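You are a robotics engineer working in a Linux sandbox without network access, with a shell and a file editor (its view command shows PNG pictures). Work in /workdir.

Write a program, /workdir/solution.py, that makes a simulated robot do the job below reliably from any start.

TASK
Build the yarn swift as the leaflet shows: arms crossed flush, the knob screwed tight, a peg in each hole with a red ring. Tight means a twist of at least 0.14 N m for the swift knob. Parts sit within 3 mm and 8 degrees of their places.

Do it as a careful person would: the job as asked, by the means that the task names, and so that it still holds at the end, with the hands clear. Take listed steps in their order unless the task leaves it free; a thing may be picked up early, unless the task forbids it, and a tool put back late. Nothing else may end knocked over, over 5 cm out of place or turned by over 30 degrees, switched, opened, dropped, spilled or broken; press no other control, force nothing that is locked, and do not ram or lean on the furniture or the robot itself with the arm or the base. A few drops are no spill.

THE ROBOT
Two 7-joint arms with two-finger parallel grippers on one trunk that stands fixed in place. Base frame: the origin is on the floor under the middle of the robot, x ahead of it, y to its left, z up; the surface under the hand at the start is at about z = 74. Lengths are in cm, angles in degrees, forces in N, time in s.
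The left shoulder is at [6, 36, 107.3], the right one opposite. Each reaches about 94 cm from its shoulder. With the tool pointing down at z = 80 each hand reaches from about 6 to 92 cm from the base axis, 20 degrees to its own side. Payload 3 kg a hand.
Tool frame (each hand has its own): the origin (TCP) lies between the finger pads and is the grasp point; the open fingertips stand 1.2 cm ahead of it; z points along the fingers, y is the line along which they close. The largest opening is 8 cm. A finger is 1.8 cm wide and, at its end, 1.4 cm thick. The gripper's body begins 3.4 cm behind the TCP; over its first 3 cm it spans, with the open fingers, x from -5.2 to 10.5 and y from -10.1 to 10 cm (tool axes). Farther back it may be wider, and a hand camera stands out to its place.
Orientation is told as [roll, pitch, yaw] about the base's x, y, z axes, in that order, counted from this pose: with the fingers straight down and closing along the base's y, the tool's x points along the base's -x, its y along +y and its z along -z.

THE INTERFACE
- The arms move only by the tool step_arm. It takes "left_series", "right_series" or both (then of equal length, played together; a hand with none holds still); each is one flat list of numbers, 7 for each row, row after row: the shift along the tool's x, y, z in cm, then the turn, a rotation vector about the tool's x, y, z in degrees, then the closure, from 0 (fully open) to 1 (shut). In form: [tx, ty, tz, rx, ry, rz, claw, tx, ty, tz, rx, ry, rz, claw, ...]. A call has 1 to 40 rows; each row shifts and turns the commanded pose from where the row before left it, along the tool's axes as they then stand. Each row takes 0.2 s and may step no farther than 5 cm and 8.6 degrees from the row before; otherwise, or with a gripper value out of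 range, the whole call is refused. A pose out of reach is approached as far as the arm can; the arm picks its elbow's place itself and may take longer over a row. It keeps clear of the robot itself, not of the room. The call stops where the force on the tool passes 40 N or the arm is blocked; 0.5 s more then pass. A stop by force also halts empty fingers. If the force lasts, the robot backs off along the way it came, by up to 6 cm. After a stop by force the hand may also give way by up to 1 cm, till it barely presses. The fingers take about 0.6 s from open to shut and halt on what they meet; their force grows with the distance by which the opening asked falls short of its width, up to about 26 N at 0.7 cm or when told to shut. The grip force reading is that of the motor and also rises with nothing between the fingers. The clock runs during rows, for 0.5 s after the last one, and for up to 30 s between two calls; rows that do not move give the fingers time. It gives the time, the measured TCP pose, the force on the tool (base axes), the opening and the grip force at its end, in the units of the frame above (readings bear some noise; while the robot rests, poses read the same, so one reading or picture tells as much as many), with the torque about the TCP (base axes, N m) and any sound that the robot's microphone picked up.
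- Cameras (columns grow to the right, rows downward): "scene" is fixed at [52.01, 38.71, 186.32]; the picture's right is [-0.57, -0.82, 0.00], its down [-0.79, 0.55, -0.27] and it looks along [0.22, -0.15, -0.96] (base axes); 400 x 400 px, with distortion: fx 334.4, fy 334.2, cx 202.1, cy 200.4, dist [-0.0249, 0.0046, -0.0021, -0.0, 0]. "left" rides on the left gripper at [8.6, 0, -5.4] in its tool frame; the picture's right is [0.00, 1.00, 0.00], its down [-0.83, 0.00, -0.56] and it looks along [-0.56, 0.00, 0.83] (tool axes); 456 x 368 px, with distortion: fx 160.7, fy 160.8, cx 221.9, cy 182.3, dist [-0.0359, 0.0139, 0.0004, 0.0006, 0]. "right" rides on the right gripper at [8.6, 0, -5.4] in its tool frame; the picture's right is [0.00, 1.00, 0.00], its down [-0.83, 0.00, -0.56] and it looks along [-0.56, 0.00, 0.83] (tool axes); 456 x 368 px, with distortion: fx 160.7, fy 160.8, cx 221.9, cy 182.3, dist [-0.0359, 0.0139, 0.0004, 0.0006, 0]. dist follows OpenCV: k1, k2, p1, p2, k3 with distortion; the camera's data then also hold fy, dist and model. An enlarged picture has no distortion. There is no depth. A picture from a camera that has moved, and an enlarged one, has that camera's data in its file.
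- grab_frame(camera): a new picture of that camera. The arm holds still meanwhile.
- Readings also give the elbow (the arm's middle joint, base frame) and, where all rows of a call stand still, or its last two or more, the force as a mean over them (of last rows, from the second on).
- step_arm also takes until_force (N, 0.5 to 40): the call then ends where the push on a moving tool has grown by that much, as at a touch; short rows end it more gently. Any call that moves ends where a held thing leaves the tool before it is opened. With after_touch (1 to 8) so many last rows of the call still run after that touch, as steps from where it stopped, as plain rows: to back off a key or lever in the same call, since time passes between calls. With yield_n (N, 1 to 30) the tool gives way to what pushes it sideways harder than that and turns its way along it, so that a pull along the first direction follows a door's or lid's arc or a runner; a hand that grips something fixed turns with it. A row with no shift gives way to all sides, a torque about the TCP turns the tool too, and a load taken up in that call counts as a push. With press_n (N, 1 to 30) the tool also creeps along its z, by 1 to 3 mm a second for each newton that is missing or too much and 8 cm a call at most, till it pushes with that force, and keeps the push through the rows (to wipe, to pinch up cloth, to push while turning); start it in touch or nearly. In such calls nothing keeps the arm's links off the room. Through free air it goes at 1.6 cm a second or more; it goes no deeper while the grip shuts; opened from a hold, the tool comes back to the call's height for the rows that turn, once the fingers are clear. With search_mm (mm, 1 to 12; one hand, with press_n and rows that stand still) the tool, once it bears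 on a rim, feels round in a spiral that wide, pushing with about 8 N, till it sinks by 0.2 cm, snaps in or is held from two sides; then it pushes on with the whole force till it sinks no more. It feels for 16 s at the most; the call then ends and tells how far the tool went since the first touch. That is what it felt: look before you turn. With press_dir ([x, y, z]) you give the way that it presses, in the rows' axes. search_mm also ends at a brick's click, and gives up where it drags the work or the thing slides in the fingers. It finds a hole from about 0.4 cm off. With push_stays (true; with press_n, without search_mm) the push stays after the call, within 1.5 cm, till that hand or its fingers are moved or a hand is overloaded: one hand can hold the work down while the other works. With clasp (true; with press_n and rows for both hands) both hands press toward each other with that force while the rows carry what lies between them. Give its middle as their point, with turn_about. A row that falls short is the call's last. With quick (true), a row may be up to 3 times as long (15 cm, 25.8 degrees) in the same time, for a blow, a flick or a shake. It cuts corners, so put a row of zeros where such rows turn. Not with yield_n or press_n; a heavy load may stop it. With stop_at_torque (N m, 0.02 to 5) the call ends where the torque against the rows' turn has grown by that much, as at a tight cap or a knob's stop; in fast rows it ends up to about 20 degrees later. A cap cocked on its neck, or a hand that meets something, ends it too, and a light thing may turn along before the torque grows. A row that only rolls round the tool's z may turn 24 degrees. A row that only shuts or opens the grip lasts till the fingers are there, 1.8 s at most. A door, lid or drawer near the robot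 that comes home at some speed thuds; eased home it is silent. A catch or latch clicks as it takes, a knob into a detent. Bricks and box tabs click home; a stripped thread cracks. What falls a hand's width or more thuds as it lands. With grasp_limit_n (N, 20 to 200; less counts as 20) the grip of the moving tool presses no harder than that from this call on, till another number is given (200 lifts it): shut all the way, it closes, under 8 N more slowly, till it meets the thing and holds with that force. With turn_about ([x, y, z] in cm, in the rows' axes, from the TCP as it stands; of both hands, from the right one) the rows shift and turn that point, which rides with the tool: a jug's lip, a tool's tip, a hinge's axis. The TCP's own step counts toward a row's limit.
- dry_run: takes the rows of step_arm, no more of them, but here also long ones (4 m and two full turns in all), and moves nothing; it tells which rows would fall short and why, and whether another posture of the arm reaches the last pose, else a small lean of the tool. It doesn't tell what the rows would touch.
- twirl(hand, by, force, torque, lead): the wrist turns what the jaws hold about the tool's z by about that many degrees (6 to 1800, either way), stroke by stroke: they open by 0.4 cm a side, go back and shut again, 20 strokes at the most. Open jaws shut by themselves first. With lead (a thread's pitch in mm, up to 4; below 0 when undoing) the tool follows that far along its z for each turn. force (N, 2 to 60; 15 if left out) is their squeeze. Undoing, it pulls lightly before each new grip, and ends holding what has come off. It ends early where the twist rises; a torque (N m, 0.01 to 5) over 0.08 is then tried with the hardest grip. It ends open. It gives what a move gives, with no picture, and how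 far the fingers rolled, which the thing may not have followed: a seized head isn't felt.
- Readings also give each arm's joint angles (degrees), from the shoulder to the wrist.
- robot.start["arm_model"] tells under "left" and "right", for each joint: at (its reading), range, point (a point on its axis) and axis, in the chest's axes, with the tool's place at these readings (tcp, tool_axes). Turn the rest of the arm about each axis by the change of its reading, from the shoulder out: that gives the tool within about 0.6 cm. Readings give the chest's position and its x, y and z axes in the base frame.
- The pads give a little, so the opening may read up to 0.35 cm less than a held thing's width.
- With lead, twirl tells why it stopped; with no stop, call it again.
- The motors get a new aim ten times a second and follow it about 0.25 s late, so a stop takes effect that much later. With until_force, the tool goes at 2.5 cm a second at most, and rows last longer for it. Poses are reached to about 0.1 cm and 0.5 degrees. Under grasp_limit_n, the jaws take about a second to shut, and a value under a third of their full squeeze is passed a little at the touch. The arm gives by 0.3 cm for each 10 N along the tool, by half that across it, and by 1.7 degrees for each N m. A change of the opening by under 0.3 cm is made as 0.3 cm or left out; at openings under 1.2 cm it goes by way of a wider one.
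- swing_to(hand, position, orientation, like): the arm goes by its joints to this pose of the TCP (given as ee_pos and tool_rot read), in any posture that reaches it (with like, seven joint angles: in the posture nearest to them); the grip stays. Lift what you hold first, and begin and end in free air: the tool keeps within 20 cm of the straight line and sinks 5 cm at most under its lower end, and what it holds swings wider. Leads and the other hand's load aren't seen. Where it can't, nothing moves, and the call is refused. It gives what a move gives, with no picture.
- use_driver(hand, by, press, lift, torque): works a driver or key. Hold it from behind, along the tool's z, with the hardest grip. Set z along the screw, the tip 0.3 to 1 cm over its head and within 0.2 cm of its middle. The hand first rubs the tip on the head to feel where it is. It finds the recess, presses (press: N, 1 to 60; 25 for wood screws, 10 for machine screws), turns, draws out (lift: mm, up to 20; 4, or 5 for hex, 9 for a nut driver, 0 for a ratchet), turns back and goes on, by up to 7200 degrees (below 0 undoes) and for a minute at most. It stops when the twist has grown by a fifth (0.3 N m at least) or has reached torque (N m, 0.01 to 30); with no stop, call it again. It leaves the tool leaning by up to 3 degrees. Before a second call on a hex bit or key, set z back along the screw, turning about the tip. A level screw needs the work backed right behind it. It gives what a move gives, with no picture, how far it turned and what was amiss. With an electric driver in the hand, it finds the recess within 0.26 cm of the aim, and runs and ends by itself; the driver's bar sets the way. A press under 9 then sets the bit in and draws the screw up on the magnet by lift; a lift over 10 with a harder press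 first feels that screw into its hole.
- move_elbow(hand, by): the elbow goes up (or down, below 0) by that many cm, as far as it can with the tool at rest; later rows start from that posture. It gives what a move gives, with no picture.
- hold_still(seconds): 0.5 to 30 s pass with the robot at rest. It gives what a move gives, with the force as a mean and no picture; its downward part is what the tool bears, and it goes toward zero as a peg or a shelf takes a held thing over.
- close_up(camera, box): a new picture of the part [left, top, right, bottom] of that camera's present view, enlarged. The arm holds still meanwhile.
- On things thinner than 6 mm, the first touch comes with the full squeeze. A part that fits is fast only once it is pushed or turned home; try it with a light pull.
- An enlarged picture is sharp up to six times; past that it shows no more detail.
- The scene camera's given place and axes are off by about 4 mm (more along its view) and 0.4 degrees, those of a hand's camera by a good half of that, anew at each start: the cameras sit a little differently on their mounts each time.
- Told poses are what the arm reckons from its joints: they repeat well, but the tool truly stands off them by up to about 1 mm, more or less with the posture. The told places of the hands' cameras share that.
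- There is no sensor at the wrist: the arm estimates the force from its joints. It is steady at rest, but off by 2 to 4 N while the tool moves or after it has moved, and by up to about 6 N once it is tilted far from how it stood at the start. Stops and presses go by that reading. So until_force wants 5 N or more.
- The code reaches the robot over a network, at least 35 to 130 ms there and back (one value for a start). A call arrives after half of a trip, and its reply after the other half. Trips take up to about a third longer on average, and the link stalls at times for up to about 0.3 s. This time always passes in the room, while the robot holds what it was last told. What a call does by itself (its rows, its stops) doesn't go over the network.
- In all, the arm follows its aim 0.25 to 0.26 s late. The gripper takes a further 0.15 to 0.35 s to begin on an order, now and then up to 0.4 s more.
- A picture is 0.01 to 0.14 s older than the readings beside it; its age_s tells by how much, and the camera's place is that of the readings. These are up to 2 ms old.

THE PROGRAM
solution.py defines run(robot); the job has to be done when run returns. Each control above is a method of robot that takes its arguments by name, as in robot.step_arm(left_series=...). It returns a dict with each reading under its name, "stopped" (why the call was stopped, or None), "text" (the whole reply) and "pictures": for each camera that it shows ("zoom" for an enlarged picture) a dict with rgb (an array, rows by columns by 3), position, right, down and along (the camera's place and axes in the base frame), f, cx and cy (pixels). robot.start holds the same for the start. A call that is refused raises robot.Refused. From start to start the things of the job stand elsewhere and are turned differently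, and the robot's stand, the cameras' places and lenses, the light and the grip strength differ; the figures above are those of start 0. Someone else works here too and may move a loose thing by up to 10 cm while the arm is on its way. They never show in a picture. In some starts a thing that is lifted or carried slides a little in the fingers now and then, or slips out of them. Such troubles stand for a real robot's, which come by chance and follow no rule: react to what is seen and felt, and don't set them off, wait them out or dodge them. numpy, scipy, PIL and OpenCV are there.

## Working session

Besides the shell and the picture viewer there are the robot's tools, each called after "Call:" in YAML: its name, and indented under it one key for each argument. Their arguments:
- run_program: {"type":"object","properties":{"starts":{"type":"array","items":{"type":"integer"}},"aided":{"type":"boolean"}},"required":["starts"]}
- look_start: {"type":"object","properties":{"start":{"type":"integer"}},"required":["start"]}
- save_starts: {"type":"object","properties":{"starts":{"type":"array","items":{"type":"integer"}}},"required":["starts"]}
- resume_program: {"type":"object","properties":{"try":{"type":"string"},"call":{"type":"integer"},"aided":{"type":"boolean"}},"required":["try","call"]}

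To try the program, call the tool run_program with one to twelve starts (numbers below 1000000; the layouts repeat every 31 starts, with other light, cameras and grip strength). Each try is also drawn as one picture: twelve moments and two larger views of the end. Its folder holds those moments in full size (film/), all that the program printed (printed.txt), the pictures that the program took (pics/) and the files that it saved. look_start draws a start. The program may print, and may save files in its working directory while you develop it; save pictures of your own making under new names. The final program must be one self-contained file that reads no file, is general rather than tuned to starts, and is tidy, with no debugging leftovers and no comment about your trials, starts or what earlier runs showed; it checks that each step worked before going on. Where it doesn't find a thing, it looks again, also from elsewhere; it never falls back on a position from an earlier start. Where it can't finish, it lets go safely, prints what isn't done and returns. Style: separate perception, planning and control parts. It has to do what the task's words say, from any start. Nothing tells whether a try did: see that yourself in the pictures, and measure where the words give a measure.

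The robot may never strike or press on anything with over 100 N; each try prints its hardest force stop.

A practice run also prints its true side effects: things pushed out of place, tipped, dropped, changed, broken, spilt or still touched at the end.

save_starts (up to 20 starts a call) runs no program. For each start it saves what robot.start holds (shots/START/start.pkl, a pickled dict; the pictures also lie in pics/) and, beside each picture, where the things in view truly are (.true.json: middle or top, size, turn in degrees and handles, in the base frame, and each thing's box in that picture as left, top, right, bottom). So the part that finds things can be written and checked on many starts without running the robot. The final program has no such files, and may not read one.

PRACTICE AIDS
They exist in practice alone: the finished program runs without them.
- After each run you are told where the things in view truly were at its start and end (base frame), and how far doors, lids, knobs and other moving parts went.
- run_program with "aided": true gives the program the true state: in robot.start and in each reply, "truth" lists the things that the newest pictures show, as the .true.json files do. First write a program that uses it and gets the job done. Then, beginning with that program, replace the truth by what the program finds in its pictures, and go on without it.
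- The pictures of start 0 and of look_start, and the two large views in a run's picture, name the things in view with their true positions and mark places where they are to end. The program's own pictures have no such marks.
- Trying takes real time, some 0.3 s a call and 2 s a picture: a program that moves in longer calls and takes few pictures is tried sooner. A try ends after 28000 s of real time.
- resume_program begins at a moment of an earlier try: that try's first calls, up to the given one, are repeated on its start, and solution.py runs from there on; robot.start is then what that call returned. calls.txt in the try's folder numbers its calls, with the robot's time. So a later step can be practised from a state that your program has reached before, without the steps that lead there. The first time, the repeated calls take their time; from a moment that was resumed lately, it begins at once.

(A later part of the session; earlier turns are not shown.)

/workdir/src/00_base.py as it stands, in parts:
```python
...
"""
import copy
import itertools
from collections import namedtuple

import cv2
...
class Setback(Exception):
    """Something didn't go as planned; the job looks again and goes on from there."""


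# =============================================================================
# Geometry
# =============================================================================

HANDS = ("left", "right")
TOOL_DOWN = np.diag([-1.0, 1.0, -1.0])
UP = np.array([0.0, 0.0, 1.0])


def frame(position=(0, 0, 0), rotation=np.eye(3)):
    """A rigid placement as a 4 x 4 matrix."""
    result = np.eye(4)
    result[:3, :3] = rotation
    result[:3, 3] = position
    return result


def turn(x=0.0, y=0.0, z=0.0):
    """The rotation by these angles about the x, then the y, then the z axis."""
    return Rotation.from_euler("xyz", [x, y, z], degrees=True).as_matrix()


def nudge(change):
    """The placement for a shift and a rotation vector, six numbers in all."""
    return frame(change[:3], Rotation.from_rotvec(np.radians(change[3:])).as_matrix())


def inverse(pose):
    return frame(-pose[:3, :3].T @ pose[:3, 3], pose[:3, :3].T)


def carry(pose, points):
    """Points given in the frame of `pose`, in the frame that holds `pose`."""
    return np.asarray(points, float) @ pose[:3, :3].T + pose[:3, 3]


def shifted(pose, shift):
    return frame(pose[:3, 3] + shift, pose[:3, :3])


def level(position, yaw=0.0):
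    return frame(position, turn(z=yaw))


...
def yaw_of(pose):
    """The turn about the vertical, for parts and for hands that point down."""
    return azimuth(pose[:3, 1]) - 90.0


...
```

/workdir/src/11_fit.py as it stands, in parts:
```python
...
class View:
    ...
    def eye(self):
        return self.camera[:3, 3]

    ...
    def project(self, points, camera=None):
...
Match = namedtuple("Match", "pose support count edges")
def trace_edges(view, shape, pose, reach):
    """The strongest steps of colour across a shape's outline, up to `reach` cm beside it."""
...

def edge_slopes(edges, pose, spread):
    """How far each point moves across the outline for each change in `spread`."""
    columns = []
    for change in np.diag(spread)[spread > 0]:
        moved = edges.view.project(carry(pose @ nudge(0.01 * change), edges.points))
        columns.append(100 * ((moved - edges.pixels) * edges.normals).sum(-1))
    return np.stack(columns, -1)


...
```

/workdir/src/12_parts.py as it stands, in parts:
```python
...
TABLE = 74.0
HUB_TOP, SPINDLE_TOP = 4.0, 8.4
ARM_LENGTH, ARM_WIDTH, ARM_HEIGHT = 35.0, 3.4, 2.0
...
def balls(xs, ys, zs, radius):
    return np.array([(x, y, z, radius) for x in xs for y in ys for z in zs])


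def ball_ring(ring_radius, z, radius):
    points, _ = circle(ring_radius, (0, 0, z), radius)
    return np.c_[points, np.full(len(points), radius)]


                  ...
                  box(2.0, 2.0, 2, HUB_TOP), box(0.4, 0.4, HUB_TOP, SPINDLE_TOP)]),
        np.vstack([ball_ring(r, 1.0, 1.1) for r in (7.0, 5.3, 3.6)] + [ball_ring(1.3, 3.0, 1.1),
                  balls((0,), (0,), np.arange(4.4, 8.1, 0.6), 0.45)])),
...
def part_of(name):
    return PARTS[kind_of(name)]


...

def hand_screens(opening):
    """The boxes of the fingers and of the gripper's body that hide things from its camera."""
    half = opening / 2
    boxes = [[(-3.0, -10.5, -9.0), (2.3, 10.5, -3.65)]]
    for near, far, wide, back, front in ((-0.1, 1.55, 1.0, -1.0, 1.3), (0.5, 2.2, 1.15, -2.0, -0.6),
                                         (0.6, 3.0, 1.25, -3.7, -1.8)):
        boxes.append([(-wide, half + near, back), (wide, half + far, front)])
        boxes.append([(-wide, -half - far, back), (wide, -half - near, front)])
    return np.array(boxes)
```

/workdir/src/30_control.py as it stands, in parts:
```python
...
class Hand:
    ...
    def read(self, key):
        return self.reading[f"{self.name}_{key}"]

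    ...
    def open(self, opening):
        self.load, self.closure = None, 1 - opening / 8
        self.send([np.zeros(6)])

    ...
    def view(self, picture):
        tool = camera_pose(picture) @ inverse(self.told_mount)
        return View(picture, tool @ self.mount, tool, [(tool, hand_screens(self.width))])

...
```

View /tmp/m1.png

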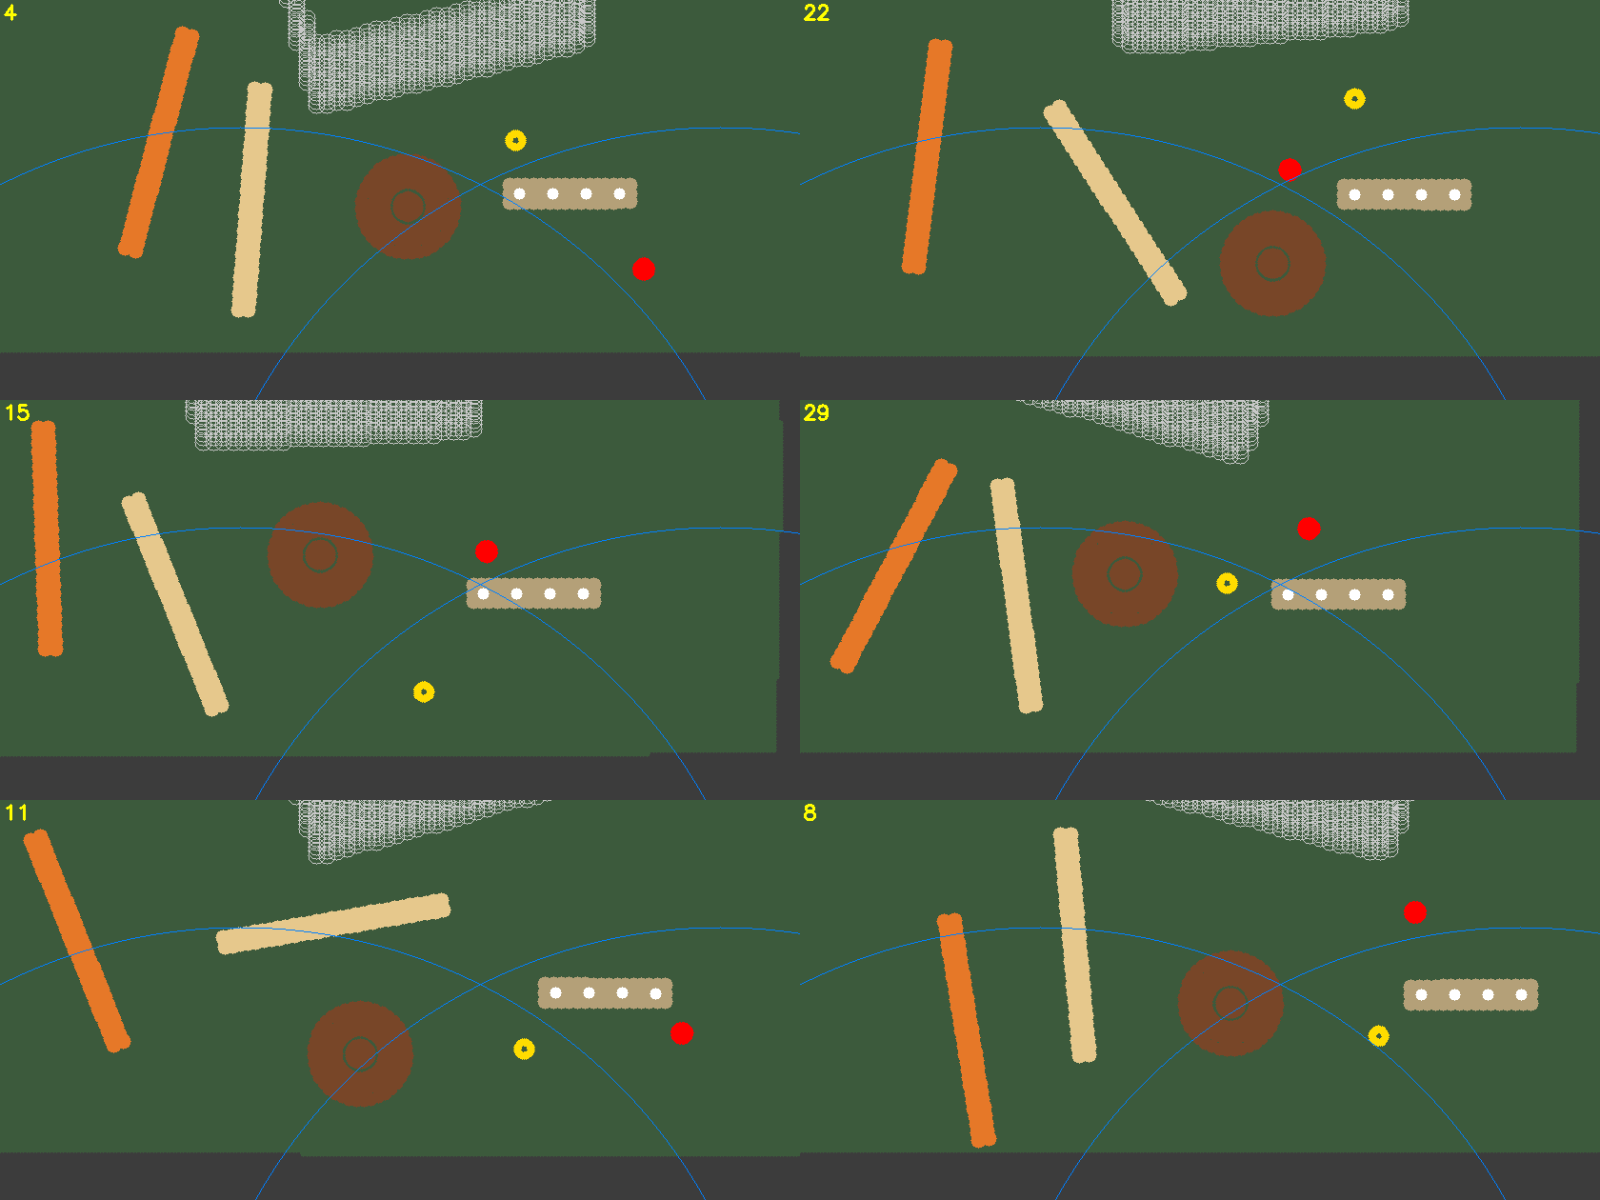

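```bash
cd /workdir && cat > stats.py <<'EOF'
import re,sys,glob,collections,numpy as np
S=collections.defaultdict(list)
for p in sys.argv[1:]:
  for f in glob.glob(p):
    step=''
    for l in open(f):
        m=re.match(r'\[.*?\] (\w+)',l)
        if m and m.group(1)!='survey': step=m.group(1)
        m=re.search(r'f\d+ \w (held )?([a-z ]+?)( \d)? sup ([\d.]+) n(\d+)',l)
        if m: S[(m.group(2),m.group(1) or '',step)].append(float(m.group(4)))
for k in sorted(S):
    v=np.sort(S[k]); print('%-45s n%3d'%(' '.join(k),len(v)),'low',v[:6],'med',np.median(v))
EOF
python3 stats.py 'runs/021_*/printed.txt'; grep -A14 "plant right" runs/021_start134/printed.txt | head -40 | cut -c1-170
```

```text
foot  y                                       n 61 low [0.77 0.78 0.78 0.8  0.8  0.81] med 0.88
foot  y0                                      n 91 low [0.   0.   0.   0.82 0.83 0.83] med 0.91
foot  y1                                      n  2 low [0.94 0.95] med 0.945
foot  y12                                     n  2 low [0.92 0.92] med 0.92
foot  y16                                     n  2 low [0.89 0.96] med 0.925
foot  y29                                     n  5 low [0.84 0.89 0.91 0.92 0.92] med 0.91
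foot  y3                                      n  4 low [0.88 0.92 0.92 0.95] med 0.92
foot  y36                                     n 10 low [0.8  0.8  0.83 0.84 0.84 0.84] med 0.84
foot  y4                                      n  2 low [0.89 0.91] med 0.9
foot held  y                                  n  9 low [0.82 0.85 0.85 0.88 0.89 0.89] med 0.89
foot held  y28                                n  1 low [0.87] med 0.87
foot held  y36                                n  1 low [0.89] med 0.89
knob  y                                       n 24 low [0.78 0.78 0.78 0.79 0.79 0.8 ] med 0.945
knob  y0                                      n101 low [0.72 0.73 0.74 0.74 0.74 0.75] med 0.86
knob  y10                                     n  3 low [0.95 0.96 0.99] med 0.96
knob  y12                                     n  3 low [0.93 0.97 0.97] med 0.97
knob  y15                                     n  3 low [0.9  0.98 0.98] med 0.98
knob  y23                                     n  3 low [0.92 0.97 0.98] med 0.97
knob held  y                                  n 11 low [0.81 0.85 0.87 0.87 0.87 0.89] med 0.89
knob held  y10                                n  1 low [0.79] med 0.79
knob held  y12                                n  1 low [0.88] med 0.88
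knob held  y16                                n  1 low [0.86] med 0.86
knob held  y23                                n  1 low [0.89] med 0.89
knob held  y52                                n  1 low [0.82] med 0.82
knob held  y66                                n  1 low [0.85] med 0.85
lower arm  y                                  n 46 low [0.87 0.87 0.89 0.9  0.9  0.91] med 0.935
lower arm  y1                                 n  2 low [0.95 1.  ] med 0.975
lower arm  y22                                n  2 low [0.9  0.92] med 0.91
lower arm  y26                                n  4 low [0.86 0.94 0.97 1.  ] med 0.955
lower arm  y5                                 n  2 low [0.86 0.88] med 0.87
lower arm  y52                                n  4 low [0.88 0.92 0.94 0.95] med 0.9299999999999999
lower arm  y54                                n  2 low [0.93 0.98] med 0.9550000000000001
lower arm  y6                                 n  2 low [0.93 1.  ] med 0.9650000000000001
lower arm  y71                                n  2 low [0.83 0.86] med 0.845
lower arm  y72                                n  1 low [0.89] med 0.89
lower arm  y73                                n  1 low [0.9] med 0.9
lower arm  y76                                n  2 low [0.86 0.91] med 0.885
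lower arm  y77                                n  1 low [0.54] med 0.54
lower arm  y80                                n  4 low [0.87 0.9  0.91 0.94] med 0.905
lower arm  y86                                n  8 low [0.91 0.93 0.94 0.94 0.94 0.97] med 0.94
lower arm  y89                                n  3 low [0.94 0.97 0.97] med 0.97
lower arm held  y                             n 22 low [0.88 0.9  0.94 0.94 0.94 0.94] med 0.96
peg  y                                        n164 low [0.16 0.17 0.17 0.17 0.18 0.18] med 0.91
peg  y0                                       n127 low [0.15 0.17 0.17 0.17 0.18 0.18] med 0.8
peg  y20                                      n  2 low [0.94 0.95] med 0.945
peg  y23                                      n  1 low [0.98] med 0.98
peg  y24                                      n  2 low [0.91 0.97] med 0.94
peg  y27                                      n  1 low [0.96] med 0.96
peg  y29                                      n  3 low [0.92 0.93 0.94] med 0.93
peg  y30                                      n  2 low [0.88 0.94] med 0.9099999999999999
peg  y31                                      n  2 low [0.95 0.96] med 0.955
peg  y32                                      n  2 low [0.94 0.95] med 0.945
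peg  y34                                      n  1 low [0.94] med 0.94
peg  y38                                      n  1 low [0.99] med 0.99
peg  y39                                      n  2 low [0.88 0.97] med 0.925
peg  y40                                      n  3 low [0.95 0.96 0.97] med 0.96
peg  y41                                      n  3 low [0.89 0.98 0.99] med 0.98
peg  y44                                      n  3 low [0.88 0.89 0.95] med 0.89
peg  y47                                      n  2 low [0.9  0.92] med 0.91
peg  y52                                      n  3 low [0.83 0.94 0.99] med 0.94
peg  y89                                      n 30 low [0.8  0.83 0.87 0.88 0.89 0.89] med 0.93
peg held  y                                   n  1 low [0.95] med 0.95
peg held  y21                                 n  2 low [0.86 0.92] med 0.89
peg held  y23                                 n  1 low [0.91] med 0.91
peg held  y24                                 n  2 low [0.9  0.94] med 0.9199999999999999
peg held  y27                                 n  1 low [0.94] med 0.94
peg held  y28                                 n  1 low [0.88] med 0.88
peg held  y29                                 n  3 low [0.9  0.91 0.92] med 0.91
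peg held  y30                                 n  3 low [0.83 0.9  0.9 ] med 0.9
peg held  y31                                 n  2 low [0.86 0.91] med 0.885
peg held  y32                                 n  4 low [0.56 0.91 0.92 0.92] med 0.915
peg held  y33                                 n  1 low [0.6] med 0.6
peg held  y34                                 n  1 low [0.89] med 0.89
peg held  y38                                 n  1 low [0.87] med 0.87
peg held  y39                                 n  2 low [0.93 0.93] med 0.93
peg held  y40                                 n  6 low [0.83 0.85 0.85 0.86 0.87 0.92] med 0.855
peg held  y41                                 n  4 low [0.87 0.9  0.91 0.94] med 0.905
peg held  y43                                 n  2 low [0.83 0.94] med 0.885
peg held  y44                                 n  1 low [0.84] med 0.84
peg held  y47                                 n  1 low [0.88] med 0.88
peg held  y48                                 n  1 low [0.83] med 0.83
peg held  y51                                 n  1 low [0.84] med 0.84
peg held  y52                                 n  2 low [0.88 0.9 ] med 0.89
ring  y                                       n  6 low [0.95 0.97 0.97 0.98 0.98 0.98] med 0.975
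ring  y0                                      n 25 low [0.89 0.91 0.91 0.92 0.93 0.93] med 0.94
ring  y29                                     n  1 low [0.98] med 0.98
ring  y30                                     n  1 low [0.96] med 0.96
ring  y32                                     n  1 low [0.96] med 0.96
ring  y36                                     n  1 low [0.97] med 0.97
ring  y39                                     n  1 low [0.94] med 0.94
ring  y42                                     n  1 low [0.95] med 0.95
ring held  y                                  n  6 low [0.93 1.   1.   1.   1.   1.  ] med 1.0
ring held  y29                                n  1 low [1.] med 1.0
ring held  y30                                n  1 low [0.99] med 0.99
ring held  y32                                n  2 low [1. 1.] med 1.0
ring held  y37                                n  1 low [1.] med 1.0
ring held  y39                                n  1 low [1.] med 1.0
ring held  y42                                n  1 low [1.] med 1.0
upper arm  y                                  n144 low [0.74 0.74 0.76 0.76 0.76 0.77] med 0.9
upper arm  y10                                n  3 low [0.9  0.96 0.97] med 0.96
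upper arm  y11                                n  2 low [0.9  0.96] med 0.9299999999999999
upper arm  y12                                n  1 low [0.93] med 0.93
upper arm  y13                                n  3 low [0.92 0.93 0.96] med 0.93
upper arm  y14                                n  1 low [0.92] med 0.92
upper arm  y18                                n  1 low [0.9] med 0.9
upper arm  y19                                n  1 low [0.92] med 0.92
upper arm  y2                                 n  2 low [0.92 0.95] med 0.935
upper arm  y22                                n  1 low [0.92] med 0.92
upper arm  y23                                n  2 low [0.93 0.98] med 0.9550000000000001
upper arm  y25                                n  2 low [0.9  0.92] med 0.91
upper arm  y36                                n  1 low [0.95] med 0.95
upper arm  y37                                n  2 low [0.9  0.99] med 0.9450000000000001
upper arm  y9                                 n  3 low [0.89 0.9  0.98] med 0.9
upper arm held  y                             n  2 low [0.53 0.56] med 0.545
upper arm held  y13                           n  2 low [0.95 0.99] med 0.97
upper arm held  y14                           n  2 low [0.83 0.83] med 0.83
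upper arm held  y15                           n  1 low [0.96] med 0.96
upper arm held  y17                           n  1 low [0.98] med 0.98
upper arm held  y18                           n  1 low [0.99] med 0.99
upper arm held  y21                           n  1 low [0.95] med 0.95
upper arm held  y24                           n  1 low [0.99] med 0.99
upper arm held  y25                           n  1 low [0.95] med 0.95
upper arm held  y36                           n  1 low [0.97] med 0.97
[ 447  542.6] plant right:peg 4
[ 453  548.5]    f042 r held peg 4 sup 0.93 n338 [64.68 12.81 83.66] y39.5 l0.2 d [ 0.01  0.04 -0.02] [-0.02  0.19 -0.  ] 
[ 454  548.5]    f043 r lower arm sup 0.94 n744 [63.64  0.84 78.88] y86.2 l0.1 d [0.05 0.19 0.13] [ 0.03  0.14 -0.12] 
[ 459  554.5]    f044 r lower arm sup 0.98 n594 [63.66  0.82 78.87] y86.2 l0.1 d [-0.02 -0.01 -0.01] [-0.01 -0.01  0.01] 
[ 459  554.5]    -> depth_in_hole 0.80
[ 465  560.5]    f045 r peg 4 sup 0.97 n366 [64.36 12.8  79.28] y39.8 l0.1 d [-0.08  0.04 -0.07] [-0.11  0.07 -0.  ] 
[ 465  560.5] reach_for peg 3
[ 471  566.1]    f046 r peg 3 sup 0.99 n473 [ 75.9  -26.09  74.29] y89.7 l0.0 d [ 0.13 -0.36 -0.21] [0. 0. 0.] 
[ 482  576.4]    f047 r peg 3 sup 0.98 n370 [ 75.93 -26.04  74.26] y89.7 l0.0 d [ 0.05 -0.03 -0.03] [0. 0. 0.] 
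[ 487  581.2]    -> reach_for right open 3.4 cost 2.8 tool [75.92, -26.08, 82.49] [0.2, 0.3, 45.2]
[ 488  582.4]    -> close width 1.25
[ 489  584.2] plant right:peg 3
[ 495  589.5]    f048 r held peg 3 sup 0.94 n338 [75.68 -0.03 83.96] y27.3 l0.2 d [-0.05  0.03  0.08] [0.06 0.01 0.  ] 
[ 496  589.5]    f049 r upper arm sup 0.92 n648 [63.78  0.94 78.74] y-183.5 l0.3 d [ 0.02 -0.17 -0.06] [0.19 0.26 0.36] 
[ 505  598.6]    f050 r upper arm sup 0.97 n537 [63.79  0.95 78.74] y-183.6 l0.3 d [-0.   -0.01 -0.01] [ 0.06 -0.08 -0.18] 
[ 505  598.6]    -> depth_in_hole 0.76
[ 511  604.4]    f051 r peg 3 sup 0.96 n366 [75.76  0.15 79.23] y27.3 l0.0 d [-0.02 -0.06 -0.07] [-0.01 -0.01  0.  ] 
[ 511  604.4] reach_for peg 2
[ 517  609.5]    f052 r peg 2 sup 0.96 n479 [ 75.88 -31.1   74.29] y89.7 l0.0 d [ 0.12 -0.37 -0.21] [0. 0. 0.] 
[ 529  620.6]    f053 r peg 2 sup 0.98 n372 [ 75.93 -31.05  74.29] y89.7 l0.0 d [ 0.05 -0.05  0.  ] [0. 0. 0.] 
[ 530  621.9]    -> reach_for right open 3.4 cost 2.9 tool [75.94, -31.06, 82.47] [0.0, 0.3, 41.2]
[ 531  623.4]    -> close width 1.27
[ 532  625.2] plant right:peg 2
[ 538  630.5]    f054 r held peg 2 sup 0.91 n345 [ 62.87 -11.17  83.94] y23.9 l0.1 d [-0.02 -0.02  0.07] [-0.03  0.   -0.  ] 
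[ 539  630.5]    f055 r lower arm sup 0.94 n946 [63.87  0.81 78.8 ] y86.5 l0.3 d [-0.01 -0.22 -0.08] [-0.02  0.13 -0.04] 
[ 545  637.1]    f056 r lower arm sup 0.97 n815 [63.86  0.83 78.8 ] y86.0 l0.2 d [ 0.01  0.   -0.  ] [-0.01 -0.03 -0.46] 
[ 545  637.1]    -> depth_in_hole 0.80
[ 551  643.3]    f057 r peg 2 sup 0.98 n368 [ 63.05 -11.17  79.3 ] y23.6 l0.1 d [-0.08  0.02 -0.06] [-0.07  0.07 -0.  ] 
[ 551  643.3] reach_for peg 1
[ 557  648.5]    f058 r peg 1 sup 0.93 n455 [ 75.86 -36.07  74.34] y89.7 l0.0 d [ 0.15 -0.38 -0.16] [0. 0. 0.] 
[ 569  659.4]    f059 r peg 1 sup 0.96 n360 [ 75.93 -36.05  74.26] y89.7 l0.0 d [ 0.01 -0.07 -0.08] [0. 0. 0.] 
[ 570  660.7]    -> reach_for right open 3.4 cost 2.6 tool [75.94, -36.08, 82.53] [0.3, 0.1, -0.4]
[ 571  661.9]    -> close width 1.30
[ 572  663.7] plant right:peg 1
[ 579  671.5]    f060 r held peg 1 sup 0.93 n338 [51.59  1.58 83.62] y39.7 l0.3 d [-0.04  0.    0.01] [ 0.05  0.17 -0.  ] 
[ 580  671.5]    f061 r upper arm sup 0.93 n969 [63.74  0.72 78.77] y-184.0 l0.1 d [0.03 0.23 0.03] [-0.17 -0.35 -0.47] 
[ 585  677.3]    f062 r upper arm sup 0.94 n848 [63.75  0.69 78.82] y-184.0 l0.1 d [-0.02  0.02  0.04] [-0.08  0.03  0.01] 
[ 585  677.3]    -> depth_in_hole 0.84
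[ 591  683.5]    f063 r peg 1 sup 0.88 n372 [51.75  1.52 79.28] y39.4 l0.3 d [-0.03 -0.01 -0.02] [-0.03 -0.26 -0.  ] 
[ 591  683.5] inspect
```

```bash
cd /workdir && cp -r src src_v1 && python3 - <<'EOF'
import re
def sub(path, old, new, count=1):
    s=open(path).read(); assert old in s, (path, old[:60]); open(path,'w').write(s.replace(old,new,count))

# ---- base
p='src/00_base.py'
sub(p,'import copy\nimport itertools\n','import copy\nimport functools\nimport itertools\n')
sub(p,'''looks again and goes on from there."""

''','''looks again and goes on from there."""


class Slip(Setback):
    """A part has left the fingers."""

    def __init__(self, name, pose):
        super().__init__(f"the {name} slipped out of the fingers")
        self.name, self.pose = name, pose

''')
sub(p,'''def level(position, yaw=0.0):
    return frame(position, turn(z=yaw))
''','''def level(position=(0, 0, 0), yaw=0.0):
    return frame(position, turn(z=yaw))


def orbit(centre, angle):
    """The motion that turns things about the vertical through `centre`."""
    return level(centre, angle) @ frame(-np.asarray(centre))
''')

# ---- fit
p='src/11_fit.py'
s=open(p).read(); i=s.index('def edge_slopes')
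open(p,'w').write(s[:i]+'''def edge_slopes(edges, pose, spread, pivot):
    """How far each point moves across the outline for each change in `spread`."""
    columns = []
    for change in np.diag(spread)[spread > 0]:
        moved = edges.view.project(carry(pose @ pivot @ nudge(0.01 * change) @ inverse(pivot), edges.points))
        columns.append(100 * ((moved - edges.pixels) * edges.normals).sum(-1))
    return np.stack(columns, -1)


def best_change(slopes, offsets, weights, start, guesses):
    """The change, in units of the spread, that lays most of the outline on edges."""
    freedom = slopes.shape[1]

    def agreement(changes, width):
        misses = offsets - (changes @ slopes.T)[..., None]
        return weights * np.exp(-0.5 * (misses / width) ** 2)

    def improved(changes, widths):
        for width in widths:
            votes = agreement(changes, width)
            trust = votes.max(-1) / width ** 2
            aims = offsets[np.arange(len(offsets)), votes.argmax(-1)]
            normal = (slopes.T * trust[:, None]) @ slopes + 4 * np.eye(freedom)
            changes = np.linalg.solve(normal, ((trust * aims) @ slopes - 4 * start)[..., None])[..., 0]
        return changes

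    changes = np.zeros((1, freedom))
    if guesses:
        tries = np.vstack([changes, np.random.default_rng(0).uniform(-1, 1, (guesses, freedom))])
        width = max(np.sqrt((slopes ** 2).sum(-1).mean()) / 6, 2.0)
        tries = tries[np.argsort(-agreement(tries, width).max(-1).sum(-1))[:24]]
        changes = np.vstack([changes, improved(tries, np.geomspace(width, 2.0, 5))])
    changes = improved(changes, np.geomspace(2.0, 0.8, 5))
    merit = agreement(changes, 1.0).max(-1).sum(-1) - 2 * ((changes + start) ** 2).sum(-1)
    return changes[np.argmax(merit)]


def fit_outline(views, shape, pose, spread, pivot=np.eye(4)):
    """Moves a shape from `pose` till its outline lies on the edges in the views.

    `spread` tells how far it may be off along and about the axes of `pivot`, a frame
    on the shape.  The support of the match is the share of the outline that found an edge.
    """
    spread = np.array(spread, float)
    free = spread > 0
    gone = np.zeros(free.sum())
    for share, guesses in ((1.0, 500), (0.4, 200), (0.1, 0), (0.1, 0), (0.0, 0)):
        reach = share * (1.3 * spread[:3].max() + 0.1 * spread[3:].max())
        found = [e for e in (trace_edges(v, shape, pose, reach) for v in views) if e]
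        if not found:
            return Match(pose, 0.0, 0, [])
        offsets, weights = np.vstack([e.offsets for e in found]), np.vstack([e.weights for e in found])
        if share:
            scale = share if guesses else 1.0
            slopes = np.vstack([edge_slopes(e, pose, spread * scale, pivot) for e in found])
            step = best_change(slopes, offsets, weights, gone * scale, guesses) * scale
            change = np.zeros(6)
            change[free] = step * spread[free]
            pose, gone = pose @ pivot @ nudge(change) @ inverse(pivot), gone + step
    hits = ((np.abs(offsets) < 1.5) & (weights > 0.4)).any(-1)
    return Match(pose, float(hits.mean()) * (len(hits) > 40), len(hits), found)


def fit_mount(tools, sightings, mount, height):
    """The camera's place on the hand, from where it saw one point of known height at several poses of the tool.

    Returns that place, the point, and the largest miss.
    """
    def placed(values):
        return np.array([carry(tool @ mount @ nudge(values), seen) for tool, seen in zip(tools, sightings)])

    def misses(values):
        points = placed(values[:6])
        return np.r_[(points - (*values[6:], height)).ravel() / 0.07, values[:6] / (0.25, 0.25, 0.45, 0.25, 0.25, 0.25)]

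    values = least_squares(misses, np.r_[np.zeros(6), placed(np.zeros(6)).mean(0)[:2]], loss="soft_l1").x
    point = np.r_[values[6:], height]
    return mount @ nudge(values[:6]), point, np.linalg.norm(placed(values[:6]) - point, axis=-1).max()
''')

# ---- parts
p='src/12_parts.py'
sub(p,'HUB_TOP, SPINDLE_TOP = 4.0, 8.4','BASE_RADIUS, BASE_TOP, HUB_TOP, SPINDLE_TOP = 7.95, 2.0, 4.0, 8.4')
sub(p,'np.vstack([ball_ring(r, 1.0, 1.1) for r in (7.0, 5.3, 3.6)]','np.vstack([ball_ring(r, 0.8, 1.1) for r in (7.0, 5.3, 3.6)]')
sub(p,'''def hand_screens(opening):''','''def middle_of(name, pose):
    return carry(pose, part_of(name).balls[:, :3].mean(0))


def upright_pivot(name, pose):
    """A frame on a part that stands level at its middle, however the part lies."""
    return inverse(pose) @ level(middle_of(name, pose), yaw_of(pose))


def resting(name, position, yaw, lean=0.0):
    """The pose of a part that rests on a level surface at `position`; a round one may lean along the yaw."""
    pose = frame(rotation=turn(0.0, lean, yaw))
    depth = (part_of(name).shape.profile @ (np.sin(np.radians(abs(lean))), -pose[2, 2])).max() if lean else 0.0
    return shifted(pose, position - middle_of(name, pose) * [1, 1, 0] + depth * UP)


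def hand_screens(opening):''')
EOF
```

```text
(no output)
```

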